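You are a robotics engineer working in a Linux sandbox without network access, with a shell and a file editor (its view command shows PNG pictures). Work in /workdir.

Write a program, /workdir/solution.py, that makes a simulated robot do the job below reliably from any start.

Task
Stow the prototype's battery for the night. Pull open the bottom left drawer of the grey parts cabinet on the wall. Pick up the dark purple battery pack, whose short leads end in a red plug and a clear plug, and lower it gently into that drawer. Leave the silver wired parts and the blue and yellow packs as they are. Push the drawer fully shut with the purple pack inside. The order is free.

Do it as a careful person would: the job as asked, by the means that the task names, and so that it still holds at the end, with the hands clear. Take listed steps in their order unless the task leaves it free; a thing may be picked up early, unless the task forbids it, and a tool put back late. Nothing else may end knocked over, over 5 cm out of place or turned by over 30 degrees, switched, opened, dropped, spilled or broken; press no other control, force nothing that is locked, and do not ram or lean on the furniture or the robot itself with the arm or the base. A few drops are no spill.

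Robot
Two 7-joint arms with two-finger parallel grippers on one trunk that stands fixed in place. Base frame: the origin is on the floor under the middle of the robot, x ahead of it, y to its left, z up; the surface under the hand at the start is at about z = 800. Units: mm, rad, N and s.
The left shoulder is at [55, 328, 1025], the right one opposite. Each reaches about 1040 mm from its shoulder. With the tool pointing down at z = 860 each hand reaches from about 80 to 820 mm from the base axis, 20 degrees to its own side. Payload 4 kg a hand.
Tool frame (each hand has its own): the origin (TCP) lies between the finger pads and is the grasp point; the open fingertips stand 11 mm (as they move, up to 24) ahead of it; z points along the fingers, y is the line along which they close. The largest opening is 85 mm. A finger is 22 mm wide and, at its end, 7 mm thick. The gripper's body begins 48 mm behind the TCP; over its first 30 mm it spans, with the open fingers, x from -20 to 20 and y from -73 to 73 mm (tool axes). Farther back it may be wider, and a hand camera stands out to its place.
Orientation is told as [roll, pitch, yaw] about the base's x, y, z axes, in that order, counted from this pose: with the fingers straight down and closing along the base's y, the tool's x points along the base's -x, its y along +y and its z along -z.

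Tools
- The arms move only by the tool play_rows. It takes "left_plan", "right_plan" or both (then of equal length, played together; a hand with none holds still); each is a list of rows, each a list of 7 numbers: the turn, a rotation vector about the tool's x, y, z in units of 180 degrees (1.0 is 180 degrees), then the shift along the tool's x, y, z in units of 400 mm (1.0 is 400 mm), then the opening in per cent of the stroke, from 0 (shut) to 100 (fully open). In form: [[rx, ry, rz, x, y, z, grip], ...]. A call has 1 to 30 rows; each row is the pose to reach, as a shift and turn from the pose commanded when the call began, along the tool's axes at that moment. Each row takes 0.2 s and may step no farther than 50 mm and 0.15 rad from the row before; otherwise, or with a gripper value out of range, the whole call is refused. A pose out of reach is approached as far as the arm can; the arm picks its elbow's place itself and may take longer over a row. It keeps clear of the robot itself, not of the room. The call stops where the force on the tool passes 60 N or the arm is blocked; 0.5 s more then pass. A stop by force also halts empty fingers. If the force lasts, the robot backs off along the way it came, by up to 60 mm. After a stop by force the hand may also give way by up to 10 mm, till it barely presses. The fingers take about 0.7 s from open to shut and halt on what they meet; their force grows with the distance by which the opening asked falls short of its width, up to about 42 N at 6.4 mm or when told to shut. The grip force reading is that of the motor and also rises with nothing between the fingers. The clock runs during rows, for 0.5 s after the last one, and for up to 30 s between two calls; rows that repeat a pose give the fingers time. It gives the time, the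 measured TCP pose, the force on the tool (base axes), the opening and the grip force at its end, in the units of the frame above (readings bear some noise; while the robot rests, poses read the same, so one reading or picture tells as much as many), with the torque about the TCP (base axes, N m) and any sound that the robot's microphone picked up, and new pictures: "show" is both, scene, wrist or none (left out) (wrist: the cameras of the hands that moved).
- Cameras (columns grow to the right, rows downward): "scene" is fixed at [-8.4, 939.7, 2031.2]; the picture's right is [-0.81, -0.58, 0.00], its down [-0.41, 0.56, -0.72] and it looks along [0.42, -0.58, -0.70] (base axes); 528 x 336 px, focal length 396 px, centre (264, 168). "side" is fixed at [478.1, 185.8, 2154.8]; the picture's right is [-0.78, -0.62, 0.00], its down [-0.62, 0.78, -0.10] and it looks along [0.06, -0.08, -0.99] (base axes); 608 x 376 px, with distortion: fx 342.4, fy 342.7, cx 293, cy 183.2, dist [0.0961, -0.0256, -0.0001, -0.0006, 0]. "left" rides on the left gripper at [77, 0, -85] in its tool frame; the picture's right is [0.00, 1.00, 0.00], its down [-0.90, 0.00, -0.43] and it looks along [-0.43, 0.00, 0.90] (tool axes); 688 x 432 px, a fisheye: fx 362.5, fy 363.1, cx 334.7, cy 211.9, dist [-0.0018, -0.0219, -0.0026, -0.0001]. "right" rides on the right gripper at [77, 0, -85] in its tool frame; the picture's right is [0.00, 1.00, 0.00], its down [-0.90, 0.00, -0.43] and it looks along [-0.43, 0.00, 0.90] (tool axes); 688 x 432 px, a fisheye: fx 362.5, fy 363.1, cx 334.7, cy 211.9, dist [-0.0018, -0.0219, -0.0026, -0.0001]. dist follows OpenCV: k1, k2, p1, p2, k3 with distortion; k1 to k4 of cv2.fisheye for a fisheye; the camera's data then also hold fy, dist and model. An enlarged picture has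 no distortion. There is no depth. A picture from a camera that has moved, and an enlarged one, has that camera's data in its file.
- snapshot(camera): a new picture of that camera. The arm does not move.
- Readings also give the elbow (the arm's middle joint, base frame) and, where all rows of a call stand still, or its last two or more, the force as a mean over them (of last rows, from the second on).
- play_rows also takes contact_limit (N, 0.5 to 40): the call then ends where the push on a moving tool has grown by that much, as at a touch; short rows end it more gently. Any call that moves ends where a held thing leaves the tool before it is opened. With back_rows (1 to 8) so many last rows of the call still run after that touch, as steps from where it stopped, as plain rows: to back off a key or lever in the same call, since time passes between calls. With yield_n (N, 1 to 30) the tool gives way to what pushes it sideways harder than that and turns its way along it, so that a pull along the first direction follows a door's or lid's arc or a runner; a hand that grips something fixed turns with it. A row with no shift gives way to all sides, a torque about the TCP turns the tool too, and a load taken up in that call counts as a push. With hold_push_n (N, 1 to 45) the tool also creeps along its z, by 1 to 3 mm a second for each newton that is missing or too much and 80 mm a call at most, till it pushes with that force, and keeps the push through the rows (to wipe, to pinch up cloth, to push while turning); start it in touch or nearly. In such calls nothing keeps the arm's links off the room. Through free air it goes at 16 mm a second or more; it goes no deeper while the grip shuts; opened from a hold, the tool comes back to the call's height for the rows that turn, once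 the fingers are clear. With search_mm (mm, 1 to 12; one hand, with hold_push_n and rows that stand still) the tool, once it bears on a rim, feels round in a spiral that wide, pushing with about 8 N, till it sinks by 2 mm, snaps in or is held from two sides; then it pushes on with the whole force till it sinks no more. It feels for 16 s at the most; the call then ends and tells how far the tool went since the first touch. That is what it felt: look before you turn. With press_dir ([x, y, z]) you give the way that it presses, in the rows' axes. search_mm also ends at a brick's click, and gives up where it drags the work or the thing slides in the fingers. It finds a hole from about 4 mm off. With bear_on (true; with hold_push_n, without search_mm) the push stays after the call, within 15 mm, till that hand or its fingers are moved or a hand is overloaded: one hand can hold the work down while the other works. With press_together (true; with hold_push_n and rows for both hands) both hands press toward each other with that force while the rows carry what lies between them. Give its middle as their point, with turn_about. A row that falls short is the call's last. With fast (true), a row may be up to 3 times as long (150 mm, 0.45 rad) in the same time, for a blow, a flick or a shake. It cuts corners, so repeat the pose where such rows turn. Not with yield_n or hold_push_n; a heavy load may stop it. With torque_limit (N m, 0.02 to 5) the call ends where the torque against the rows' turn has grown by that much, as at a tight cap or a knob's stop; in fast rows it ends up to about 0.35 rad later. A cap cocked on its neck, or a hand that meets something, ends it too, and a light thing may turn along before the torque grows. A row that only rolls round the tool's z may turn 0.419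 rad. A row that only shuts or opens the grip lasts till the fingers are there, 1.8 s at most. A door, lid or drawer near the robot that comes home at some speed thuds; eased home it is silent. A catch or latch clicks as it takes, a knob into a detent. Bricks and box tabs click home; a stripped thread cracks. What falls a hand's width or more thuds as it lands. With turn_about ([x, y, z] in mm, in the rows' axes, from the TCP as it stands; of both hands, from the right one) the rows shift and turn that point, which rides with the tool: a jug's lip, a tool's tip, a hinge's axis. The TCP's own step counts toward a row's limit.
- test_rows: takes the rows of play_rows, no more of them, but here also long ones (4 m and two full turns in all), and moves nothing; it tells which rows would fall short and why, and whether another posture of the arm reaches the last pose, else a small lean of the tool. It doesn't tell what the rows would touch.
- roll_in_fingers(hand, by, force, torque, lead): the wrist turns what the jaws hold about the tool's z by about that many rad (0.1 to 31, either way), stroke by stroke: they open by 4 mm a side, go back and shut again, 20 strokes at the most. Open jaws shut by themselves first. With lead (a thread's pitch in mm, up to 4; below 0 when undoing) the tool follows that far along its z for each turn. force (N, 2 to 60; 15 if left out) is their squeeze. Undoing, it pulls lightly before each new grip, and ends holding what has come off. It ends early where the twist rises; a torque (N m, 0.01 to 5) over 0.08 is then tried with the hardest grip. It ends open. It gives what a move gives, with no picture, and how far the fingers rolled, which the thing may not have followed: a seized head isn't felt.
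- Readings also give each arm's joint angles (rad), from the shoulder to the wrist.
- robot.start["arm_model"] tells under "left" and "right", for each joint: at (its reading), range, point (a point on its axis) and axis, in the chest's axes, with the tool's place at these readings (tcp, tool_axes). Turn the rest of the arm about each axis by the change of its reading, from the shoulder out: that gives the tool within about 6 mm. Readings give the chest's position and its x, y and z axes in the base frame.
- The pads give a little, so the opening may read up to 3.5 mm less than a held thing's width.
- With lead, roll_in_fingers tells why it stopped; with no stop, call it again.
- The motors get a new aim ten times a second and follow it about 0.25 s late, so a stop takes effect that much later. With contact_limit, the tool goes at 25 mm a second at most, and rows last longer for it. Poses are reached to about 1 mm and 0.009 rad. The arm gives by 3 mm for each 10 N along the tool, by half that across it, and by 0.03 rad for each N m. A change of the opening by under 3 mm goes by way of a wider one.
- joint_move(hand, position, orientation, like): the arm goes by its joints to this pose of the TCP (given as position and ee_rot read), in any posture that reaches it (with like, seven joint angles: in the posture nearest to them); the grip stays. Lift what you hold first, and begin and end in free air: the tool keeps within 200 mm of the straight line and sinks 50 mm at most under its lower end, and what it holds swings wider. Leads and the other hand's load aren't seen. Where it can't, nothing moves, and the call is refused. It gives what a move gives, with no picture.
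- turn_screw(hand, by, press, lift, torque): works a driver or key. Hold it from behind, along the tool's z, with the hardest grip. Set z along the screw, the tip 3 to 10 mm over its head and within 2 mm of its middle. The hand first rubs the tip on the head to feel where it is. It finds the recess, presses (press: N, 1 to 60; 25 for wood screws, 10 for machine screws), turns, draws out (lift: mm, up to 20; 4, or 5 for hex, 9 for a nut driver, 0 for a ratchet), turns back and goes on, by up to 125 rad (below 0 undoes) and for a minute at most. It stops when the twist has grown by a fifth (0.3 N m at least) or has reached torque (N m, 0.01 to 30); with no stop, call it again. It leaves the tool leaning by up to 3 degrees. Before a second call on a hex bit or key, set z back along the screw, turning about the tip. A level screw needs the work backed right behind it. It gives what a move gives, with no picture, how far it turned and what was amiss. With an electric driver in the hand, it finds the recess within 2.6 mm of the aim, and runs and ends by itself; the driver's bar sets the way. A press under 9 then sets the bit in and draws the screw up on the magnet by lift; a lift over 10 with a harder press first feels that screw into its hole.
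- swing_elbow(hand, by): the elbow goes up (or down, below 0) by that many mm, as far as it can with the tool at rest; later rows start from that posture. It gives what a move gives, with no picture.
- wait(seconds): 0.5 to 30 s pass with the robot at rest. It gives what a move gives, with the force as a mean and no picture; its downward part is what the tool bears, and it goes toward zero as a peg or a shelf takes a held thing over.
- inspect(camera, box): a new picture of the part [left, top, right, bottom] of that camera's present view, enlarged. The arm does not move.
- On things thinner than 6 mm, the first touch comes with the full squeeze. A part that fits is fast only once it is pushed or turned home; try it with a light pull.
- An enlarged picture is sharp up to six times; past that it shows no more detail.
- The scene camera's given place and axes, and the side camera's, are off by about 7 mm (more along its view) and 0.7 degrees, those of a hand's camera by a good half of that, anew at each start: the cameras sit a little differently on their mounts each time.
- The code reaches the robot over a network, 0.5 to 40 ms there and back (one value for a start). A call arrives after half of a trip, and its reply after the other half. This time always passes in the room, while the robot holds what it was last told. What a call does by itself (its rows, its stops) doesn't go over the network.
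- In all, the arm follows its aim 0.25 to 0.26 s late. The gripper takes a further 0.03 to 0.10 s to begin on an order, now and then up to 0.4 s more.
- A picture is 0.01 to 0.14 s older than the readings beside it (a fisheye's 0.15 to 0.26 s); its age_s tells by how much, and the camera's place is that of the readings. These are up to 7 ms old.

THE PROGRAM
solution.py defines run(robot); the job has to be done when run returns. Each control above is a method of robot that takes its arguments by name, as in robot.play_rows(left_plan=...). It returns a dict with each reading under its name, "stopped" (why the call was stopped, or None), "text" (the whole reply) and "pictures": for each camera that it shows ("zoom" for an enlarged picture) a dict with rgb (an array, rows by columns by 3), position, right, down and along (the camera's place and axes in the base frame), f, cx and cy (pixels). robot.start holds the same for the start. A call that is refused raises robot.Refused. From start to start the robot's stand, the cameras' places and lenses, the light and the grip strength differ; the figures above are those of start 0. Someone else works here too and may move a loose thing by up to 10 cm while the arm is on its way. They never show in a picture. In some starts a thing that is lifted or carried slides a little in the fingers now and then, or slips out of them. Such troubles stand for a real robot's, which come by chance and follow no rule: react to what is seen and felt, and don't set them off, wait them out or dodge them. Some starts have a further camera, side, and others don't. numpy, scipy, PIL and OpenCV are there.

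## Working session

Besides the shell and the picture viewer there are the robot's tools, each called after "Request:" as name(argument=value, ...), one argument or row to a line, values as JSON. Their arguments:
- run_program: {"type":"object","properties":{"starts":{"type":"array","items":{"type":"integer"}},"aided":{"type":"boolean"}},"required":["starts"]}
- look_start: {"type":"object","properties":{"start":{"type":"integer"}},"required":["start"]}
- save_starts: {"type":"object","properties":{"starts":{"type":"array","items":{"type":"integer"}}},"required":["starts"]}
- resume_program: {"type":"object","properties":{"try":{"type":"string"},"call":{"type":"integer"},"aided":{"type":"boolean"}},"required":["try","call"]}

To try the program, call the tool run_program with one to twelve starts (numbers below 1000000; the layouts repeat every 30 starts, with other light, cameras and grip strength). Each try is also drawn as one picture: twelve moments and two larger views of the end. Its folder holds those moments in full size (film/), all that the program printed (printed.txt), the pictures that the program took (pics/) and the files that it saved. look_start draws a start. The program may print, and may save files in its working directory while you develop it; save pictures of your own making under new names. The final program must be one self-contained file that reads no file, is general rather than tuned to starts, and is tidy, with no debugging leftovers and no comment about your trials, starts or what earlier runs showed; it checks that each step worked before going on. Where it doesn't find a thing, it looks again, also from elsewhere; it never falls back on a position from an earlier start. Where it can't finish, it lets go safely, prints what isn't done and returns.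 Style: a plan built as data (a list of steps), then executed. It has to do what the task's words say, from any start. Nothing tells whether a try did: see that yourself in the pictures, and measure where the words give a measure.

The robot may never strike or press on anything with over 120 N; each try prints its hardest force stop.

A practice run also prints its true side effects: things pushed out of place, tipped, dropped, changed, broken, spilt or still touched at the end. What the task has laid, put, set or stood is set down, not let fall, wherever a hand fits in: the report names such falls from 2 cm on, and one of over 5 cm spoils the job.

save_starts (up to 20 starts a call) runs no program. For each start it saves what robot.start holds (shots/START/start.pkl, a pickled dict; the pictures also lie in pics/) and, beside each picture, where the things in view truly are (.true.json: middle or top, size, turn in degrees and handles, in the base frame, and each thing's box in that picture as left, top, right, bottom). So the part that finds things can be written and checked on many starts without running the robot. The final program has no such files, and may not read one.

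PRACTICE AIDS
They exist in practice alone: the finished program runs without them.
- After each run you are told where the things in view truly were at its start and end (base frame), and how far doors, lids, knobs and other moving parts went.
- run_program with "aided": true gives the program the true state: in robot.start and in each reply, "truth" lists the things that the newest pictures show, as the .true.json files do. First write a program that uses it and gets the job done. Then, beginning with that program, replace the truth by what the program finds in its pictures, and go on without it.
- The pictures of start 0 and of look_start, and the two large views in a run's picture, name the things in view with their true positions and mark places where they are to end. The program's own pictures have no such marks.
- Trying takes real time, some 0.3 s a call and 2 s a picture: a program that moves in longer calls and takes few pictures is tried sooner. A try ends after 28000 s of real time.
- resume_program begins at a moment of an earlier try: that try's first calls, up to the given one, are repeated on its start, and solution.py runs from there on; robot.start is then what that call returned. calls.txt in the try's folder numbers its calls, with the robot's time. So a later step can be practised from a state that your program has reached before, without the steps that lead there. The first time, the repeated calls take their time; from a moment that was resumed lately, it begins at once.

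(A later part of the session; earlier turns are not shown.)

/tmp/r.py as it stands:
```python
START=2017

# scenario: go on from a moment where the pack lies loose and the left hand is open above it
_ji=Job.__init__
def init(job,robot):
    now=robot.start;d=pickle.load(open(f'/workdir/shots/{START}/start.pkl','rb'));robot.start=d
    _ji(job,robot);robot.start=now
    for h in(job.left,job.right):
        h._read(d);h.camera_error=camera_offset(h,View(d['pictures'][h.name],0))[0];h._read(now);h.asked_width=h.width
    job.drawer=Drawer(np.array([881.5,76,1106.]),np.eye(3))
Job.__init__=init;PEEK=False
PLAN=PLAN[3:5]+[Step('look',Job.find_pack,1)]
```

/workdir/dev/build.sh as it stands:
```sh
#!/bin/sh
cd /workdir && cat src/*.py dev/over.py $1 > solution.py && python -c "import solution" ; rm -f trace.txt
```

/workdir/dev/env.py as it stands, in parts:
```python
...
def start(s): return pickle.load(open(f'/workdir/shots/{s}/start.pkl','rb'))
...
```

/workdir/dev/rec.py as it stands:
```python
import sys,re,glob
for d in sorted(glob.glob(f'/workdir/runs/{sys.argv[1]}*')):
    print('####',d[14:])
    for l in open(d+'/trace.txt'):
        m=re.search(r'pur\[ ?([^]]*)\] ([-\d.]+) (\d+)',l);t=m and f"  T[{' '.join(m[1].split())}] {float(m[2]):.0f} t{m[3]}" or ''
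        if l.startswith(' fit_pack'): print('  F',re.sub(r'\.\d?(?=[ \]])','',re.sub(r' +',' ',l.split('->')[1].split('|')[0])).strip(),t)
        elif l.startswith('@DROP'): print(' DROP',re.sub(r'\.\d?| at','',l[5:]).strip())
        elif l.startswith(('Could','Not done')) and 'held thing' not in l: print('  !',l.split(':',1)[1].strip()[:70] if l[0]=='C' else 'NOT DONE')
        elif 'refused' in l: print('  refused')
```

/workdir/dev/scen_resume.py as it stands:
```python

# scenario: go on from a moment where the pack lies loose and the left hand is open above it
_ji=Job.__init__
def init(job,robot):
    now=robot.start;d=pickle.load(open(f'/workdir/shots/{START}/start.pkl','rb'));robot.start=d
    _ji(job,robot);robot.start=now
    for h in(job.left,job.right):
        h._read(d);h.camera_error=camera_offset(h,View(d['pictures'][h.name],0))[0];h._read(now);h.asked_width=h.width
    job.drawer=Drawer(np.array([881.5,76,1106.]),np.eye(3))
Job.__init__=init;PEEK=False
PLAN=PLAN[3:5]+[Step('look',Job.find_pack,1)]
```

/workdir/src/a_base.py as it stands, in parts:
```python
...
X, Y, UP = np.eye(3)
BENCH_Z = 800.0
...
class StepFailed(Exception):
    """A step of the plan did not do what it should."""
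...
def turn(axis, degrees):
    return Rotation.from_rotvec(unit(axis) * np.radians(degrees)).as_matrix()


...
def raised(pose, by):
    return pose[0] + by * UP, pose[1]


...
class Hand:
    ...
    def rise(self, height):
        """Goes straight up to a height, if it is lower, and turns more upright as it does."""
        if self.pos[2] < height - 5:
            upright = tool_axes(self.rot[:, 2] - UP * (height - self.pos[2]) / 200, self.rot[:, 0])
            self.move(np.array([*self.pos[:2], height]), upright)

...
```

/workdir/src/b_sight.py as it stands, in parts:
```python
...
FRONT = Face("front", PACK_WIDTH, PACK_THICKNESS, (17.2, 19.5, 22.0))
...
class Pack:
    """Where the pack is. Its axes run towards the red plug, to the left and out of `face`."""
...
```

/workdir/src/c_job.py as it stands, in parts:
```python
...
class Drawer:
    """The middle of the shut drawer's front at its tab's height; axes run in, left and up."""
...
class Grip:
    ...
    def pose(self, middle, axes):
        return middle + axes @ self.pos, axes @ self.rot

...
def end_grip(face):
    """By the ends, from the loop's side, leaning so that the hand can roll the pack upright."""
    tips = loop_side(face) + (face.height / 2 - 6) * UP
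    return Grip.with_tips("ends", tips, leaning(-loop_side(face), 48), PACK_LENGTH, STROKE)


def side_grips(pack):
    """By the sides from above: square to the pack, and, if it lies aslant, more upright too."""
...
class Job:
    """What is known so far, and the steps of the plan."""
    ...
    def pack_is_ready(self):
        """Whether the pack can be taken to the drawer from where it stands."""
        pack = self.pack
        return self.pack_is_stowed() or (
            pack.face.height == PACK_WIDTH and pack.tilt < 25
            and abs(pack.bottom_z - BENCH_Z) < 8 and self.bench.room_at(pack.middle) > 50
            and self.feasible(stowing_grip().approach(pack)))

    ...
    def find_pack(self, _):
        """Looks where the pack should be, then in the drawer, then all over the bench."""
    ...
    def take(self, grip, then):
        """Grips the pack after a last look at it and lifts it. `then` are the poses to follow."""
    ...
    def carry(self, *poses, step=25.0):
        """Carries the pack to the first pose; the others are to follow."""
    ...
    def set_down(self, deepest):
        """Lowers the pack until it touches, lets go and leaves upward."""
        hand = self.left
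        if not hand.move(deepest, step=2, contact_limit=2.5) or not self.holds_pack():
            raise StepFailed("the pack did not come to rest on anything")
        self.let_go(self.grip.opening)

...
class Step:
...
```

Request:
resume_program(
  try="032_start2017",
  call=51,
  aided=true,
)

```text
start 2017: the program ran to its end; ended at 222 s after 66 calls; force stops 0; side effects: none; picture: runs/035_start2017/film.png
truly, at the start (base frame, mm): bottom left parts cabinet drawer middle [955.0, 76.0, 1089.0], slid to 0.0 (shut 0.0, open 125.0); purple battery pack middle [619.0, 605.0, 843.0], turned -88.0 degrees; bottom left parts cabinet drawer inside top [956.0, 76.0, 1072.0], turned -90.0 degrees; parts dish middle [600.0, -295.0, 821.0], turned -90.0 degrees; bare spare frame middle [534.0, -130.0, 801.0], turned -20.0 degrees; red battery plug middle [608.0, 541.0, 846.0], turned 162.0 degrees; blue spare pack middle [620.0, 205.0, 808.0], turned 0.0 degrees
truly, at the end (base frame, mm): bottom left parts cabinet drawer middle [955.0, 76.0, 1089.0], slid to 0.0 (shut 0.0, open 125.0); purple battery pack middle [344.0, 280.0, 814.0], turned -125.0 degrees; black sleeved pack cable middle [356.0, 313.0, 827.0]; red balance lead middle [372.0, 316.0, 810.0]; black balance lead middle [371.0, 317.0, 809.0]; black pack lead middle [346.0, 270.0, 808.0]; red pack lead middle [347.0, 269.0, 807.0]; black balance lead middle [371.0, 318.0, 807.0]; red battery plug middle [310.0, 226.0, 822.0], turned 65.0 degrees; black balance lead middle [371.0, 319.0, 805.0]; clear balance plug middle [390.0, 335.0, 814.0], turned -126.0 degrees; blue spare pack middle [620.0, 205.0, 808.0], turned 0.0 degrees; parts dish middle [600.0, -295.0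, 821.0], turned -90.0 degrees; yellow spare pack middle [620.0, 135.0, 808.0], turned 0.0 degrees; bare spare frame middle [534.0, -130.0, 801.0], turned -20.0 degrees; red spare pack lead middle [686.0, 211.0, 803.0]
truly, parts that move: bottom left parts cabinet drawer slides from 0 (shut) to 125 (open) mm: 0 at the start, 0 to 0 on the way, 0 at the end; parts scale tare button slides from 0 (shut) to 2 (open) mm: -0 at the start, -0 to -0 on the way, -0 at the end; programmer start key slides from 0 (shut) to 2 (open) mm: -0 at the start, -0 to -0 on the way, -0 at the end; programmer press arm turns from 0 (shut) to 100 (open) degrees: 100 at the start, 100 to 100 on the way, 100 at the end; third third parts cabinet drawer slides from 0 (shut) to 125 (open) mm: 0 at the start, 0 to 0 on the way, 0 at the end; bottom third parts cabinet drawer slides from 0 (shut) to 125 (open) mm: 0 at the start, 0 to 0 on the way, 0 at the end; third right parts cabinet drawer slides from 0 (shut) to 125 (open) mm: 0 at the start, 0 to 0 on the way, 0 at the end; bottom right parts cabinet drawer slides from 0 (shut) to 125 (open) mm: 0 at the start, 0 to 0 on the way, 0 at the end
```

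```bash
cd /workdir; grep -v "joint_move" runs/035_start2017/trace.txt | sed -n '/stand the pack/,$p' | sed 's/ q\[.*el[0-9.]*//' | cut -c1-150 | head -50;  grep fit_pack runs/035_start2017/trace.txt | cut -c1-130; (echo "START=43"; cat dev/scen_resume.py) > /tmp/r.py; dev/build.sh /tmp/r.py
```

```text
== [38] 153.6s stand the pack on a clear patch
      [40] l [600.9 591.8 981.6] w85.2 F[ 0.2 -0.3 -0.9] 
      [41] l [601.7 590.3 906.4] w85.2 F[ 0.  -0.3 -0.5] 
 last look front[616.4 591.1 847.4] -87.6 t23 m0.84 | D0.0 pur[618 593 848] -90.0 24 red[612 529 854] 162.0 90 cle[619 664 853] -151.0 75
      [43] l [608.  590.9 865.4] w85.2 F[ 1.6 -0.9 -0.4] 
      [44] l [608.1 591.2 866.2] w63.3 F[ 0.5 -0.6  0.6] 
      [45] l [608.  591.5 909.6] w63.3 F[-0.3  0.2 -0.7] 
      [47] l [356.3 271.6 878.4] w62.9 F[-0.4 -0.5 -0.8] 
      [48] l [355.4 272.4 840.7] w62.9 F[-0.2  0.3 -0.1] 
      [49] l [355.  272.7 832.8] w62.9 F[-0.3  1.   0.5] STOP
      [50] l [355.5 272.6 832.9] w85.1 F[0.4 0.7 0. ] 
      [51] l [366.2 264.6 872.4] w85.1 F[ 0.3 -0.6 -0.2] 
      [52] l [366.6 265.  930. ] w85.1 F[-0.3  0.5  0.5] 
== [52] 190.9s look
      [53] l [ 366.8  265.1 1031.2] w85.1 F[ 0.   0.5 -0.3] 
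   [55] test_rows: left hand would fall short: row 2, 3, 4 (row 2: joint 6, 7 at its end (1 is at the shoulder); short by 29.0 mm and 0.646 rad; anoth
      [60] l [400.1 251.3 942.5] w85.1 F[1.  0.4 0. ] 
      [62] l [346.6 289.9 943.6] w85.1 F[-0.5  0.1  0.3] 
      [64] l [293.1 326.4 943.8] w85.1 F[ 0.1 -0.2 -0.5] 
 fit_pack [345. 280. 814.] -> spine[342.8 280.5 814. ] -125.2 t0 m0.54 | D0.0 pur[344 280 814] -125.0 90 red[310 226 822] 65.0 105 cle[390 335 814] -1
The purple pack is in the bottom left drawer, and the drawer is shut.
 fit_pack [620. 602. 856.] -> front[617.5 591.1 848.3] -88.3 t22 m0.66 | D0.0 pur[618 593 848] -90.0 24 red[612 529 854] 162.0 90 
 fit_pack [617.5 591.1 848.3] -> front[617.3 590.8 847.4] -88.0 t23 m0.87 | D0.0 pur[618 593 848] -90.0 24 red[612 529 854] 162.0 
 fit_pack [345. 280. 814.] -> spine[342.8 280.5 814. ] -125.2 t0 m0.54 | D0.0 pur[344 280 814] -125.0 90 red[310 226 822] 65.0 105
```

Request:
resume_program(
  try="033_start43",
  call=60,
  aided=true,
)

```text
start 43: the program ran to its end; ended at 221 s after 60 calls; force stops 0; side effects: none; picture: runs/036_start43/film.png
truly, at the start (base frame, mm): bottom left parts cabinet drawer middle [955.0, 76.0, 1089.0], slid to 0.0 (shut 0.0, open 125.0); purple battery pack middle [619.0, 605.0, 843.0], turned -88.0 degrees; bottom left parts cabinet drawer inside top [956.0, 76.0, 1072.0], turned -90.0 degrees; parts dish middle [600.0, -295.0, 821.0], turned -90.0 degrees; bare spare frame middle [534.0, -130.0, 801.0], turned -20.0 degrees; red battery plug middle [608.0, 541.0, 846.0], turned 162.0 degrees; blue spare pack middle [620.0, 205.0, 808.0], turned 0.0 degrees
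truly, at the end (base frame, mm): bottom left parts cabinet drawer middle [955.0, 76.0, 1089.0], slid to 0.0 (shut 0.0, open 125.0); purple battery pack middle [365.0, 340.0, 810.0], turned -111.0 degrees; black sleeved pack cable middle [391.0, 366.0, 817.0]; black pack lead middle [355.0, 336.0, 803.0]; red pack lead middle [354.0, 336.0, 803.0]; red battery plug middle [349.0, 278.0, 804.0], turned -3.0 degrees; red balance lead middle [378.0, 384.0, 809.0]; black balance lead middle [377.0, 385.0, 810.0]; black balance lead middle [376.0, 386.0, 811.0]; black balance lead middle [374.0, 387.0, 812.0]; clear balance plug middle [391.0, 407.0, 805.0], turned -48.0 degrees; blue spare pack middle [620.0, 205.0, 808.0], turned 0.0 degrees; yellow spare pack middle [620.0, 135.0, 808.0], turned 0.0 degrees; red spare pack lead middle [686.0, 211.0, 803.0]; black spare pack lead middle [686.0, 199.0, 803.0]; steel charging tray middle [715.0, 278.0, 809.0], turned -90.0 degrees
truly, parts that move: bottom left parts cabinet drawer slides from 0 (shut) to 125 (open) mm: 0 at the start, 0 to 0 on the way, 0 at the end; charger mode dial turns from -40 (shut) to 40 (open) degrees: -40 at the start, -40 to -40 on the way, -40 at the end; charger start key slides from 0 (shut) to 2 (open) mm: -0 at the start, -0 to -0 on the way, -0 at the end
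```

```bash
cd /workdir; grep -v "joint_move" runs/036_start43/trace.txt | sed 's/ q\[.*el[0-9.]*//; s/ red\[.*//' | cut -c1-130 | grep -v "w8[45].[0-9] F.*\] $" | head -50
```

```text
== [0] 0s find the purple pack
 fit_pack [604. 682. 816.] -> back[598.9 694.5 809.3] -97.3 t9 m0.57 | D0.0 pur[596 696 814] -97.0 150
 fit_pack [598.9 694.5 809.3] -> back[598.7 693.6 808.1] -97.1 t10 m0.96 | D0.0 pur[596 696 814] -97.0 150
== [38] 174.5s stand the pack on a clear patch
      [39] l [ 574.4  625.5 1029.2] w54.3 F[ 1.1 -0.4  0.4] 
      [41] l [603.7 682.2 945.2] w54.3 F[-0.3 -0.8  0.7] 
      [42] l [603.  682.  869.6] w54.3 F[ 0.1  0.4 -0.2] 
 last look back[598.2 694.3 808.1] -97.7 t10 m1.06 | D0.0 pur[596 696 814] -97.0 150
      [44] l [602.1 686.6 830.2] w54.3 F[-0.4 -0.7 -0.7] 
      [45] l [602.8 686.9 831.9] w29.9 F[0.4 0.2 2.7] 
      [46] l [601.9 686.9 889.5] w29.7 F[-0.7  0.5 -0.5] 
      [48] l [360.6 330.4 879.9] w29.7 F[0.  0.  0.1] 
      [49] l [362.  330.5 842.5] w29.7 F[-0.3 -0.5 -0.8] 
      [50] l [362.3 329.7 828.5] w29.7 F[ 0.5 -0.2  1. ] STOP
      [51] l [362.3 329.7 828.5] w54.1 F[ 0.  -0.1  0.5] 
      [52] l [359.9 325.8 873.3] w54.1 F[ 0.1 -0.3  0.4] 
      [53] l [359.9 325.6 929.9] w54.1 F[ 0.  -0.8  0.2] 
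== [53] 215.3s look
 fit_pack [365. 335. 808.] -> back[367.8 339.4 808.1] -111.3 t0 m0.98 | D0.0 pur[365 340 810] -111.0 171
The purple pack is in the bottom left drawer, and the drawer is shut.
```

```bash
cd /workdir; cat > dev/scen_nose.py <<'E'

# scenario: the pack is first put beside the carrier, nose against it
import zlib
PEEK=False
def find_drawer(job,n): job.drawer=Drawer(np.array([881.5,76,1106.]),np.eye(3))
def put(job,grip,middle,yaw):
    ax=turn(UP,yaw);down=grip.pose(middle,ax);job.take(grip,then=[raised(down,70),down])
    down=job.grip.pose(middle,ax);job.carry(raised(down,70),down);job.carry(raised(down,25))
    job.expected=Pack(middle,ax,FRONT);job.set_down(down[0]-12*UP);job.left.rise(BENCH_Z+130);job.find_pack(0)
def arrange(job,n):
    rng=np.random.default_rng(zlib.crc32(SPY.start['pictures']['left']['rgb'].tobytes()))
    if job.pack.middle[0]>580: put(job,end_grip(job.pack.face),np.array([440,480,808.]),-88)
    put(job,list(side_grips(job.pack))[1],np.array([rng.uniform(613,618),rng.uniform(660,667),808.]),rng.uniform(-80,-70))
def check_ready(job,n):
    job.find_pack(n)
    if not job.pack_is_ready(): raise StepFailed('not ready')
PLAN=[PLAN[0],Step('d',find_drawer,1),Step('f',lambda j,n:j.find_pack(n),2),Step('arrange',arrange,3,None)]+[replace(s,action=check_ready) if s.action is Job.check_ready else s for s in PLAN[3:5]+PLAN[6:7]]
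PLAN[3]=replace(PLAN[3],back_to=PLAN[2].action)
E
dev/build.sh dev/scen_nose.py
```

```text
(no output)
```

Request:
run_program(
  starts=[43,44,45,46,47,49],
  aided=true,
)

```text
start 43: the program ran to its end; ended at 154 s after 80 calls; force stops 0; side effects: none; picture: runs/037_start43/film.png
truly, at the start (base frame, mm): bottom left parts cabinet drawer middle [955.0, 76.0, 1089.0], slid to 0.0 (shut 0.0, open 125.0); purple battery pack middle [619.0, 605.0, 843.0], turned -88.0 degrees; bottom left parts cabinet drawer inside top [956.0, 76.0, 1072.0], turned -90.0 degrees; parts dish middle [600.0, -295.0, 821.0], turned -90.0 degrees; bare spare frame middle [534.0, -130.0, 801.0], turned -20.0 degrees; red battery plug middle [608.0, 541.0, 846.0], turned 162.0 degrees; blue spare pack middle [620.0, 205.0, 808.0], turned 0.0 degrees
truly, at the end (base frame, mm): bottom left parts cabinet drawer middle [955.0, 76.0, 1089.0], slid to 0.0 (shut 0.0, open 125.0); purple battery pack middle [625.0, 599.0, 843.0], turned -83.0 degrees; bottom left parts cabinet drawer inside top [956.0, 76.0, 1072.0], turned -90.0 degrees; red pack lead middle [633.0, 592.0, 852.0]; black pack lead middle [632.0, 592.0, 851.0]; red balance lead middle [623.0, 644.0, 845.0]; black balance lead middle [625.0, 645.0, 844.0]; black balance lead middle [626.0, 646.0, 843.0]; sleeved voltage regulator middle [650.0, 606.0, 840.0], turned -86.0 degrees; red battery plug middle [624.0, 534.0, 846.0], turned 169.0 degrees; black balance lead middle [628.0, 647.0, 843.0]; black sleeved pack cable middle [608.0, 631.0, 834.0]; clear balance plug middle [616.0, 670.0, 849.0], turned -147.0 degrees; red slip ring lead middle [647.0, 644.0, 837.0]; black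 slip ring lead middle [648.0, 643.0, 835.0]; axle carrier middle [631.0, 605.0, 823.0], turned -83.0 degrees
truly, parts that move: bottom left parts cabinet drawer slides from 0 (shut) to 125 (open) mm: 0 at the start, 0 to 0 on the way, 0 at the end; charger mode dial turns from -40 (shut) to 40 (open) degrees: -40 at the start, -40 to -40 on the way, -40 at the end

start 44: the program ran to its end; ended at 160 s after 85 calls; force stops 0; side effects: none; picture: runs/037_start44/film.png
truly, at the start (base frame, mm): bottom left parts cabinet drawer middle [955.0, 76.0, 1089.0], slid to 0.0 (shut 0.0, open 125.0); purple battery pack middle [619.0, 605.0, 843.0], turned -88.0 degrees; bottom left parts cabinet drawer inside top [956.0, 76.0, 1072.0], turned -90.0 degrees; parts dish middle [600.0, -295.0, 821.0], turned -90.0 degrees; bare spare frame middle [534.0, -130.0, 801.0], turned -20.0 degrees; red battery plug middle [608.0, 541.0, 846.0], turned 162.0 degrees; blue spare pack middle [620.0, 205.0, 808.0], turned 0.0 degrees
truly, at the end (base frame, mm): bottom left parts cabinet drawer middle [955.0, 76.0, 1089.0], slid to 0.0 (shut 0.0, open 125.0); purple battery pack middle [633.0, 501.0, 809.0], turned -118.0 degrees; bottom left parts cabinet drawer inside top [956.0, 76.0, 1072.0], turned -90.0 degrees; red pack lead middle [636.0, 491.0, 818.0]; black pack lead middle [635.0, 492.0, 817.0]; sleeved voltage regulator middle [648.0, 604.0, 840.0], turned -88.0 degrees; red balance lead middle [657.0, 540.0, 813.0]; black balance lead middle [659.0, 540.0, 812.0]; black balance lead middle [660.0, 540.0, 811.0]; clear balance plug middle [664.0, 565.0, 819.0], turned -173.0 degrees; black sleeved pack cable middle [637.0,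 538.0, 803.0]; black balance lead middle [662.0, 540.0, 810.0]; red battery plug middle [594.0, 450.0, 811.0], turned 134.0 degrees; axle carrier middle [629.0, 605.0, 823.0], turned -85.0 degrees; red power socket middle [671.0, 632.0, 825.0], turned 68.0 degrees; LED strip offcut middle [594.0, 638.0, 804.0]
truly, parts that move: bottom left parts cabinet drawer slides from 0 (shut) to 125 (open) mm: 0 at the start, 0 to 0 on the way, 0 at the end; charger mode dial turns from -40 (shut) to 40 (open) degrees: -40 at the start, -40 to -40 on the way, -40 at the end

start 45: the program ran to its end; ended at 146 s after 80 calls; force stops 0; side effects: none; picture: runs/037_start45/film.png
truly, at the start (base frame, mm): bottom left parts cabinet drawer middle [955.0, 76.0, 1089.0], slid to 0.0 (shut 0.0, open 125.0); purple battery pack middle [619.0, 605.0, 843.0], turned -88.0 degrees; bottom left parts cabinet drawer inside top [956.0, 76.0, 1072.0], turned -90.0 degrees; parts dish middle [600.0, -295.0, 821.0], turned -90.0 degrees; bare spare frame middle [534.0, -130.0, 801.0], turned -20.0 degrees; red battery plug middle [608.0, 541.0, 846.0], turned 162.0 degrees; blue spare pack middle [620.0, 205.0, 808.0], turned 0.0 degrees
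truly, at the end (base frame, mm): bottom left parts cabinet drawer middle [955.0, 76.0, 1089.0], slid to 0.0 (shut 0.0, open 125.0); purple battery pack middle [620.0, 601.0, 843.0], turned -80.0 degrees; bottom left parts cabinet drawer inside top [956.0, 76.0, 1072.0], turned -90.0 degrees; red pack lead middle [628.0, 595.0, 852.0]; black pack lead middle [627.0, 595.0, 851.0]; red balance lead middle [615.0, 646.0, 845.0]; black balance lead middle [617.0, 647.0, 844.0]; black balance lead middle [618.0, 648.0, 843.0]; black balance lead middle [620.0, 649.0, 843.0]; sleeved voltage regulator middle [647.0, 605.0, 840.0], turned -89.0 degrees; red battery plug middle [622.0, 536.0, 846.0], turned 173.0 degrees; clear balance plug middle [606.0, 671.0, 848.0], turned -143.0 degrees; black sleeved pack cable middle [600.0, 631.0, 834.0]; red slip ring lead middle [647.0, 643.0, 837.0]; black slip ring lead middle [648.0, 642.0, 835.0]; axle carrier middle [628.0, 606.0, 823.0], turned -83.0 degrees
truly, parts that move: bottom left parts cabinet drawer slides from 0 (shut) to 125 (open) mm: 0 at the start, 0 to 0 on the way, 0 at the end; charger mode dial turns from -40 (shut) to 40 (open) degrees: -40 at the start, -40 to -40 on the way, -40 at the end

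start 46: the program ran to its end; ended at 151 s after 80 calls; force stops 0; side effects: none; picture: runs/037_start46/film.png
truly, at the start (base frame, mm): bottom left parts cabinet drawer middle [955.0, 76.0, 1089.0], slid to 0.0 (shut 0.0, open 125.0); purple battery pack middle [619.0, 605.0, 843.0], turned -88.0 degrees; bottom left parts cabinet drawer inside top [956.0, 76.0, 1072.0], turned -90.0 degrees; parts dish middle [600.0, -295.0, 821.0], turned -90.0 degrees; bare spare frame middle [534.0, -130.0, 801.0], turned -20.0 degrees; red battery plug middle [608.0, 541.0, 846.0], turned 162.0 degrees; blue spare pack middle [620.0, 205.0, 808.0], turned 0.0 degrees
truly, at the end (base frame, mm): bottom left parts cabinet drawer middle [955.0, 76.0, 1089.0], slid to 0.0 (shut 0.0, open 125.0); purple battery pack middle [627.0, 604.0, 843.0], turned -83.0 degrees; bottom left parts cabinet drawer inside top [956.0, 76.0, 1072.0], turned -90.0 degrees; red pack lead middle [635.0, 598.0, 852.0]; black pack lead middle [635.0, 598.0, 851.0]; red balance lead middle [625.0, 650.0, 845.0]; black balance lead middle [627.0, 651.0, 844.0]; black balance lead middle [629.0, 651.0, 843.0]; sleeved voltage regulator middle [652.0, 604.0, 840.0], turned -83.0 degrees; red battery plug middle [626.0, 540.0, 846.0], turned 170.0 degrees; black balance lead middle [630.0, 652.0, 843.0]; black sleeved pack cable middle [610.0, 636.0, 834.0]; clear balance plug middle [618.0, 675.0, 848.0], turned -146.0 degrees; red slip ring lead middle [648.0, 643.0, 837.0]; black slip ring lead middle [649.0, 642.0, 835.0]; axle carrier middle [634.0, 605.0, 823.0], turned -83.0 degrees
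truly, parts that move: bottom left parts cabinet drawer slides from 0 (shut) to 125 (open) mm: 0 at the start, 0 to 0 on the way, 0 at the end; charger mode dial turns from -40 (shut) to 40 (open) degrees: -40 at the start, -40 to -40 on the way, -40 at the end

start 47: the program ran to its end; ended at 138 s after 72 calls; force stops 0; side effects: none; picture: runs/037_start47/film.png
truly, at the start (base frame, mm): bottom left parts cabinet drawer middle [955.0, 76.0, 1089.0], slid to 0.0 (shut 0.0, open 125.0); purple battery pack middle [619.0, 605.0, 843.0], turned -88.0 degrees; bottom left parts cabinet drawer inside top [956.0, 76.0, 1072.0], turned -90.0 degrees; parts dish middle [600.0, -295.0, 821.0], turned -90.0 degrees; bare spare frame middle [534.0, -130.0, 801.0], turned -20.0 degrees; red battery plug middle [608.0, 541.0, 846.0], turned 162.0 degrees; blue spare pack middle [620.0, 205.0, 808.0], turned 0.0 degrees
truly, at the end (base frame, mm): bottom left parts cabinet drawer middle [955.0, 76.0, 1089.0], slid to 0.0 (shut 0.0, open 125.0); purple battery pack middle [619.0, 605.0, 843.0], turned -84.0 degrees; bottom left parts cabinet drawer inside top [956.0, 76.0, 1072.0], turned -90.0 degrees; red pack lead middle [625.0, 599.0, 852.0]; black pack lead middle [624.0, 599.0, 851.0]; red balance lead middle [618.0, 651.0, 845.0]; black balance lead middle [620.0, 652.0, 844.0]; black balance lead middle [622.0, 652.0, 843.0]; black balance lead middle [623.0, 653.0, 843.0]; red battery plug middle [611.0, 542.0, 846.0], turned 164.0 degrees; clear balance plug middle [611.0, 676.0, 848.0], turned -148.0 degrees; sleeved voltage regulator middle [648.0, 605.0, 840.0], turned -87.0 degrees; black sleeved pack cable middle [602.0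, 637.0, 834.0]; red slip ring lead middle [647.0, 644.0, 837.0]; black slip ring lead middle [648.0, 643.0, 835.0]; red regulator lead middle [648.0, 642.0, 829.0]
truly, parts that move: bottom left parts cabinet drawer slides from 0 (shut) to 125 (open) mm: 0 at the start, 0 to 0 on the way, 0 at the end; charger mode dial turns from -40 (shut) to 40 (open) degrees: -40 at the start, -40 to -40 on the way, -40 at the end

start 49: the program ran to its end; ended at 150 s after 80 calls; force stops 0; side effects: none; picture: runs/037_start49/film.png
truly, at the start (base frame, mm): bottom left parts cabinet drawer middle [955.0, 76.0, 1089.0], slid to 0.0 (shut 0.0, open 125.0); purple battery pack middle [619.0, 605.0, 843.0], turned -88.0 degrees; bottom left parts cabinet drawer inside top [956.0, 76.0, 1072.0], turned -90.0 degrees; blue spare pack middle [620.0, 205.0, 808.0], turned 0.0 degrees; red battery plug middle [608.0, 541.0, 846.0], turned 162.0 degrees; parts dish middle [600.0, -295.0, 821.0], turned -90.0 degrees; steel charging tray middle [715.0, 278.0, 809.0], turned -90.0 degrees; red spare pack lead middle [686.0, 211.0, 803.0]; yellow spare pack middle [620.0, 135.0, 808.0], turned 0.0 degrees; black spare pack lead middle [686.0, 199.0, 803.0]; red pack lead middle [625.0, 598.0, 852.0]; black pack lead middle [624.0, 598.0, 851.0]; bare spare frame middle [534.0, -130.0, 801.0], turned -20.0 degrees; sleeved voltage regulator middle [645.0, 605.0, 840.0], turned -90.0 degrees; axle carrier middle [626.0, 607.0, 823.0], turned -89.0 degrees; black spare pack lead middle [686.0, 129.0, 803.0]
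truly, at the end (base frame, mm): bottom left parts cabinet drawer middle [955.0, 76.0, 1089.0], slid to 0.0 (shut 0.0, open 125.0); purple battery pack middle [625.0, 598.0, 843.0], turned -83.0 degrees; bottom left parts cabinet drawer inside top [956.0, 76.0, 1072.0], turned -90.0 degrees; red pack lead middle [632.0, 592.0, 852.0]; black pack lead middle [632.0, 592.0, 851.0]; red balance lead middle [623.0, 644.0, 845.0]; black balance lead middle [625.0, 645.0, 844.0]; red battery plug middle [622.0, 534.0, 846.0], turned 169.0 degrees; black balance lead middle [626.0, 645.0, 843.0]; sleeved voltage regulator middle [650.0, 605.0, 840.0], turned -84.0 degrees; black balance lead middle [628.0, 646.0, 843.0]; black sleeved pack cable middle [607.0, 630.0, 834.0]; clear balance plug middle [616.0, 669.0, 848.0], turned -147.0 degrees; red slip ring lead middle [646.0, 644.0, 837.0]; black slip ring lead middle [647.0, 642.0, 835.0]; axle carrier middle [631.0, 605.0, 823.0], turned -82.0 degrees
truly, parts that move: bottom left parts cabinet drawer slides from 0 (shut) to 125 (open) mm: 0 at the start, 0 to 0 on the way, 0 at the end; charger mode dial turns from -40 (shut) to 40 (open) degrees: -40 at the start, -40 to -40 on the way, -40 at the end
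```

```bash
cd /workdir && python dev/rec.py 037 | head -80; cat runs/037_start43/trace.txt | head -80; cat dev/scen_nose.py
```

```text
#### 037_start43
  F front[621 603 844 ] -87 t0 m0.91   T[619 605 843] -88 t0
  ! the left hand has no posture for [426. 480. 892.].
  F front[623 602 843] -85 t0 m0.88   T[621 603 843] -87 t0
  ! the left hand has no posture for [426. 480. 892.].
  F front[625 600 844 ] -83 t0 m0.88   T[623 601 843] -85 t0
  ! the left hand has no posture for [426. 480. 892.].
  ! NOT DONE
#### 037_start44
  F front[618 602 842] -87 t0 m0.93   T[619 605 843] -88 t0
  ! the left hand has no posture for [426. 480. 892.].
  F front[620 598 843] -85 t0 m0.90   T[621 601 843] -86 t0
  F back[638 513 810 ] -107 t42 m0.82   T[633 504 810] -120 t8
  F front[631 501 809] -118 t14 m0.88   T[633 504 810] -120 t8
  ! the left hand has no posture for [426. 479. 893.].
  ! NOT DONE
#### 037_start45
  F front[617 603 842] -87 t0 m0.91   T[619 605 843] -88 t0
  ! the left hand has no posture for [424. 479. 892.].
  F front[618 601 842] -86 t0 m0.92   T[619 603 843] -87 t0
  ! the left hand has no posture for [424. 479. 891.].
  F front[619 601 842] -84 t0 m0.92   T[620 603 843] -86 t0
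  ! the left hand has no posture for [426. 480. 890.].
  ! NOT DONE
#### 037_start46
  F front[620 604 842 ] -87 t0 m0.92   T[619 605 843] -88 t0
  ! the left hand has no posture for [424. 479. 893.].
  F front[623 603 842] -86 t0 m0.92   T[622 603 843] -87 t0
  ! the left hand has no posture for [424. 479. 890.].
  F front[625 604 842] -84 t0 m0.91   T[624 605 843] -86 t0
  ! the left hand has no posture for [427. 480. 892.].
  ! NOT DONE
#### 037_start47
  F front[621 605 843] -87 t0 m0.88   T[619 605 843] -88 t0
  ! the left hand has no posture for [425. 479. 893.].
  F front[622 607 842] -86 t0 m0.89   T[620 606 843] -88 t0
  ! the fingers were held up on their way to the pack.
  F front[621 607 841] -86 t0 m0.85   T[620 606 843] -88 t0
  ! the left hand has no posture for [424. 479. 892.].
  ! NOT DONE
#### 037_start49
  F front[620 602 842] -86 t0 m0.93   T[619 605 843] -88 t0
  ! the left hand has no posture for [425. 479. 891.].
  F front[622 599 843] -85 t0 m0.91   T[621 602 843] -86 t0
  ! the left hand has no posture for [426. 480. 891.].
  F front[625 596 843] -82 t0 m0.92   T[624 599 843] -84 t0
  ! the left hand has no posture for [425. 479. 891.].
  ! NOT DONE
== [0] 0s check the hand cameras
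== [2] 0s d
 drawer [ 881.5   76.  1106. ] 0.00 0.0
== [2] 0s f
   [3] joint_move left [ 399.  302. 1093.] [ 0.1 -0.2 -0.   2.   0.1  0.9 -0.1]
      [4] l [ 399.2  301.7 1093. ] w85.3 F[-0.6 -0.8  0. ] q[ 0.1 -0.2 -0.   2.   0.1  0.9 -0.1] el1432.9 
   [6] joint_move left [ 399.  582. 1093.] [-0.7  0.   0.2  1.8 -0.4  1.1  1. ]
      [7] l [ 399.6  581.4 1092.8] w85.3 F[-0.9  0.3  0. ] q[-0.7  0.   0.2  1.8 -0.4  1.1  1. ] el1445.2 
   [9] joint_move left [ 589.  582. 1093.] [-0.6  0.4  0.   1.3 -0.3  1.1  0.7]
      [10] l [ 588.8  581.9 1093.6] w85.3 F[ 0.1  0.7 -0.4] q[-0.6  0.4  0.   1.3 -0.3  1.1  0.6] el1413.7 
   [12] joint_move left [ 569.  302. 1093.] [ 0.   0.2 -0.1  1.6  0.1  0.9 -0.1]
      [13] l [ 569.7  302.1 1092.9] w85.3 F[-1.  -0.7  0.1] q[ 0.   0.2 -0.1  1.6  0.   0.9 -0.1] el1441.4 
   [15] joint_move left [ 585.  667. 1030.] [-0.6  0.6  0.   1.1 -0.   1.2  0.1]
      [16] l [584.6 667.2 985.2] w85.3 F[ 0.5  0.3 -0.2] q[-0.6  0.5 -0.   1.5 -0.1  0.7  0.2] el1394.1 
      [18] l [615.2 608.3 983.3] w85.3 F[ 0.2  0.1 -0.3] q[-0.5  0.5  0.   1.5 -0.   0.7  0. ] el1394.7 
      [20] l [644.  550.  983.8] w85.3 F[ 0.  -0.5  0.5] q[-0.3  0.5  0.1  1.5  0.   0.7 -0.1] el1390.0 
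 fit_pack [620. 610. 856.] -> front[621.2 603.6 844. ] -87.2 t0 m0.91 | D0.0 pur[619 605 843] -88.0 0 red[608 541 846] 162.0 82
== [21] 32.2s arrange
   [22] test_rows: left hand would fall short: row 3, 4 (row 3: joint 4 at its end (1 is at the shoulder); short by 29.0 mm and 0.0 rad; no clear posture reaches the last pose from here; it does with the tool turned by 
      [23] l [ 641.5  550.3 1030.2] w85.3 F[ 0.3  0.  -0.1] q[-0.3  0.5  0.1  1.3  0.   1.  -0.1] el1391.4 
   [24] joint_move left [ 592.  602. 1030.] [-0.6  0.5 -0.   1.4 -0.2  0.9  0.6]
      [25] l [592.4 601.7 969. ] w85.3 F[ 0.3 -1.4 -0.2] q[-1.2  0.6 -0.8  1.9 -0.8  0.1  1.4] el1378.7 
      [26] l [592.1 601.8 893.1] w85.3 F[0.3 0.3 0.5] q[-1.3  0.8 -0.9  2.  -0.7 -0.2  1.5] el1304.7 
 last look front[620.1 603.  844. ] -86.8 t0 m0.89 | D0.0 pur[619 605 843] -88.0 0 red[608 541 846] 162.0 82 cle[616 676 848] -151.0 86
      [28] l [605.8 602.4 858. ] w85.3 F[ 0.1 -0.1  0.6] q[-1.3  1.  -1.   2.  -0.7 -0.3  1.5] el1270.5 
      [29] l [605.6 603.  858.6] w63.2 F[0.5 0.  2.7] q[-1.3  1.  -1.   2.  -0.7 -0.3  1.5] el1268.2 
      [30] l [606.  602.6 903.4] w63.2 F[-0.3 -0.9 -0.5] q[-1.3  0.8 -0.9  1.9 -0.7 -0.1  1.5] el1321.7 
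   [31] test_rows: left hand would fall short: row 1, 2 (row 1: joint 4 at its end (1 is at the shoulder); short by 27.0 mm and 0.0 rad; no clear posture reaches the last pose from here; it does with the tool turned by 
Could not arrange: the left hand has no posture for [426. 480. 892.].
== [31] 57.2s free the left hand
      [32] l [605.8 602.2 858.6] w63.2 F[-0.5  0.1  1.2] q[-1.3  1.  -1.   2.  -0.7 -0.3  1.6] el1265.3 STOP
      [33] l [605.8 602.2 858.7] w85.0 F[ 0.2  0.7 -0.1] q[-1.3  1.  -1.   2.  -0.7 -0.3  1.6] el1265.3 
      [34] l [590.7 602.  896.9] w85.0 F[-1.2 -0.1  0. ] q[-1.3  0.8 -0.9  2.  -0.7 -0.2  1.5] el1307.6 
      [35] l [590.5 601.6 927.3] w85.0 F[ 0.6 -0.4 -0.1] q[-1.3  0.7 -0.9  2.  -0.8 -0.1  1.5] el1342.3 
      [36] l [590.1 601.9 977.5] w85.0 F[-0.2 -0.9  0.7] q[-0.8  0.4 -0.3  1.8 -0.7  0.4  1.2] el1405.9 
== [36] 69.6s f
      [38] l [585.2 660.8 971.3] w85.0 F[ 0.4 -0.4  0.3] q[-0.4  0.5  0.3  1.5 -0.3  0.7  0.4] el1387.2 
      [40] l [614.3 601.9 973.4] w85.0 F[-0.7  0.5  0.4] q[-0.3  0.5  0.3  1.5 -0.3  0.7  0.2] el1392.3 
      [42] l [642.1 543.2 971. ] w85.0 F[-0.5  0.9 -0.2] q[-0.1  0.5  0.3  1.5 -0.2  0.7  0.1] el1389.4 
 fit_pack [620.1 603.  844. ] -> front[623.3 602.1 843.8] -85.3 t0 m0.88 | D0.0 pur[621 603 843] -87.0 0 red[616 538 846] 166.0 82
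== [43] 74.7s arrange
   [44] test_rows: left hand would fall short: row 3, 4 (row 3: joint 4 at its end (1 is at the shoulder); short by 27.0 mm and 0.0 rad; no clear posture reaches the last pose from here; it does with the tool turned by 
      [45] l [ 643.3  543.1 1030.5] w85.0 F[0.8 0.6 0.5] q[-0.1  0.5  0.4  1.3 -0.2  1.   0. ] el1384.5 
   [46] joint_move left [ 594.  600. 1030.] [-0.6  0.5  0.   1.4 -0.2  0.9  0.6]
      [47] l [593.5 600.1 968.5] w85.0 F[ 0.   0.6 -0.3] q[-1.2  0.6 -0.8  1.9 -0.8  0.1  1.4] el1379.6 
      [48] l [594.1 599.1 893.6] w85.0 F[-0.5 -0.3  0.1] q[-1.3  0.8 -0.9  2.  -0.7 -0.2  1.4] el1311.8 
 last look front[621.2 600.8 843.8] -83.0 t0 m0.86 | D0.0 pur[621 603 843] -87.0 0 red[616 538 846] 166.0 82 cle[616 674 849] -150.0 86
      [50] l [607.2 599.6 857.6] w85.0 F[ 0.4  0.1 -0.6] q[-1.3  1.  -1.   2.  -0.6 -0.4  1.4] el1269.8 
      [51] l [607.1 599.2 858.1] w63.5 F[ 0.  -0.3  0.2] q[-1.3  1.  -1.   2.  -0.6 -0.4  1.4] el1269.8 
      [52] l [607.1 598.9 902.2] w63.5 F[ 0.1 -1.2 -0.8] q[-1.2  0.8 -0.9  2.  -0.7 -0.2  1.4] el1320.6 
   [53] test_rows: left hand would fall short: row 1, 2 (row 1: joint 4 at its end (1 is at the shoulder); short by 27.0 mm and 0.017 rad; no clear posture reaches the last pose from here; it does with the tool turned b
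Could not arrange: the left hand has no posture for [426. 480. 892.].
== [53] 100.0s free the left hand
      [54] l [607.3 599.  857.9] w63.5 F[-0.4  1.2  0.6] q[-1.3  1.  -1.   2.  -0.6 -0.4  1.4] el1267.4 STOP
      [55] l [607.3 599.  858. ] w85.0 F[-0.9  0.   0.5] q[-1.3  1.  -1.   2.  -0.6 -0.4  1.4] el1267.4 
      [56] l [592.2 597.5 895.5] w85.0 F[ 0.2 -0.1  0.1] q[-1.3  0.8 -1.   2.  -0.7 -0.3  1.4] el1310.4 
      [57] l [592.3 597.5 926.7] w85.0 F[ 0.3 -0.5  0.3] q[-1.3  0.7 -0.9  2.  -0.8 -0.2  1.4] el1345.3 
      [58] l [592.5 597.6 976.2] w85.0 F[0.2 0.3 0.5] q[-0.7  0.4 -0.2  1.8 -0.7  0.4  1.1] el1409.4 
== [58] 112.7s f
      [60] l [586.5 657.8 972.2] w85.0 F[ 0.5 -0.3 -0.2] q[-0.4  0.5  0.4  1.5 -0.4  0.7  0.4] el1388.7 
      [62] l [615.6 599.8 971.5] w85.0 F[-0.5 -0.3 -0.2] q[-0.2  0.5  0.4  1.5 -0.3  0.7  0.3] el1389.2 
      [64] l [643.5 542.3 971.6] w85.0 F[-1.  -0.8 -0.2] q[-0.1  0.5  0.4  1.5 -0.3  0.7  0.1] el1383.6 
 fit_pack [621.2 600.8 843.8] -> front[625.4 600.  844. ] -83.9 t0 m0.88 | D0.0 pur[623 601 843] -85.0 0 red[620 536 846] 168.0 82
== [65] 117.6s arrange
   [66] test_rows: left hand would fall short: row 3, 4 (row 3: joint 4 at its end (1 is at the shoulder); short by 30.0 mm and 0.017 rad; no clear posture reaches the last pose from here; it does with the tool turned b
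      [67] l [ 643.1  541.6 1030.7] w85.0 F[-0.2 -0.3  0.4] q[-0.1  0.5  0.4  1.3 -0.3  1.   0.1] el1384.6 
   [68] joint_move left [ 596.  597. 1030.] [-0.6  0.4  0.   1.4 -0.2  0.9  0.6]
      [69] l [596.  597.1 968.5] w85.0 F[-0.3  0.5  1.1] q[-1.2  0.6 -0.8  1.9 -0.8  0.   1.3] el1380.3 
      [70] l [596.1 596.6 893.7] w85.0 F[-0.9 -0.1  0.3] q[-1.3  0.8 -1.   2.  -0.7 -0.3  1.4] el1307.3 
 last look front[623.8 599.  844. ] -83.3 t0 m0.91 | D0.0 pur[623 601 843] -85.0 0 red[620 536 846] 168.0 82 cle[616 672 849] -148.0 85
      [72] l [609.7 598.  857.6] w85.0 F[-0.4  0.4  0.2] q[-1.3  1.  -1.   2.  -0.7 -0.4  1.4] el1269.0 
      [73] l [609.4 598.3 858.2] w62.8 F[ 0.8 -0.3  3.1] q[-1.3  1.  -1.   2.  -0.6 -0.4  1.4] el1266.3 
      [74] l [609.8 597.9 902.1] w62.8 F[ 0.1 -0.7 -0.2] q[-1.2  0.8 -0.9  2.  -0.7 -0.2  1.4] el1315.5 
   [75] test_rows: left hand would fall short: row 1, 2 (row 1: joint 4 at its end (1 is at the shoulder); short by 27.0 mm and 0.017 rad; no clear posture reaches the last pose from here; it does with the tool turned b
Could not arrange: the left hand has no posture for [426. 480. 892.].
== [75] 140.9s free the left hand
      [76] l [609.8 597.3 858.4] w62.8 F[-0.8  0.4 -0.3] q[-1.3  1.  -1.   2.  -0.6 -0.4  1.4] el1266.7 STOP
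      [77] l [609.8 597.3 858.4] w85.0 F[-0.3 -1.  -0.3] q[-1.3  1.  -1.   2.  -0.6 -0.4  1.4] el1267.4 
      [78] l [595.6 595.9 896.2] w85.0 F[-0.4 -0.1  1.1] q[-1.3  0.8 -1.   2.  -0.7 -0.3  1.4] el1309.4 
      [79] l [595.2 595.8 926.7] w85.0 F[ 0.5 -0.1 -0.2] q[-1.3  0.7 -0.9  2.  -0.8 -0.2  1.4] el1345.4 

# scenario: the pack is first put beside the carrier, nose against it
import zlib
PEEK=False
def find_drawer(job,n): job.drawer=Drawer(np.array([881.5,76,1106.]),np.eye(3))
def put(job,grip,middle,yaw):
    ax=turn(UP,yaw);down=grip.pose(middle,ax);job.take(grip,then=[raised(down,70),down])
    down=job.grip.pose(middle,ax);job.carry(raised(down,70),down);job.carry(raised(down,25))
    job.expected=Pack(middle,ax,FRONT);job.set_down(down[0]-12*UP);job.left.rise(BENCH_Z+130);job.find_pack(0)
def arrange(job,n):
    rng=np.random.default_rng(zlib.crc32(SPY.start['pictures']['left']['rgb'].tobytes()))
    if job.pack.middle[0]>580: put(job,end_grip(job.pack.face),np.array([440,480,808.]),-88)
    put(job,list(side_grips(job.pack))[1],np.array([rng.uniform(613,618),rng.uniform(660,667),808.]),rng.uniform(-80,-70))
def check_ready(job,n):
    job.find_pack(n)
    if not job.pack_is_ready(): raise StepFailed('not ready')
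PLAN=[PLAN[0],Step('d',find_drawer,1),Step('f',lambda j,n:j.find_pack(n),2),Step('arrange',arrange,3,None)]+[replace(s,action=check_ready) if s.action is Job.check_ready else s for s in PLAN[3:5]+PLAN[6:7]]
PLAN[3]=replace(PLAN[3],back_to=PLAN[2].action)
```

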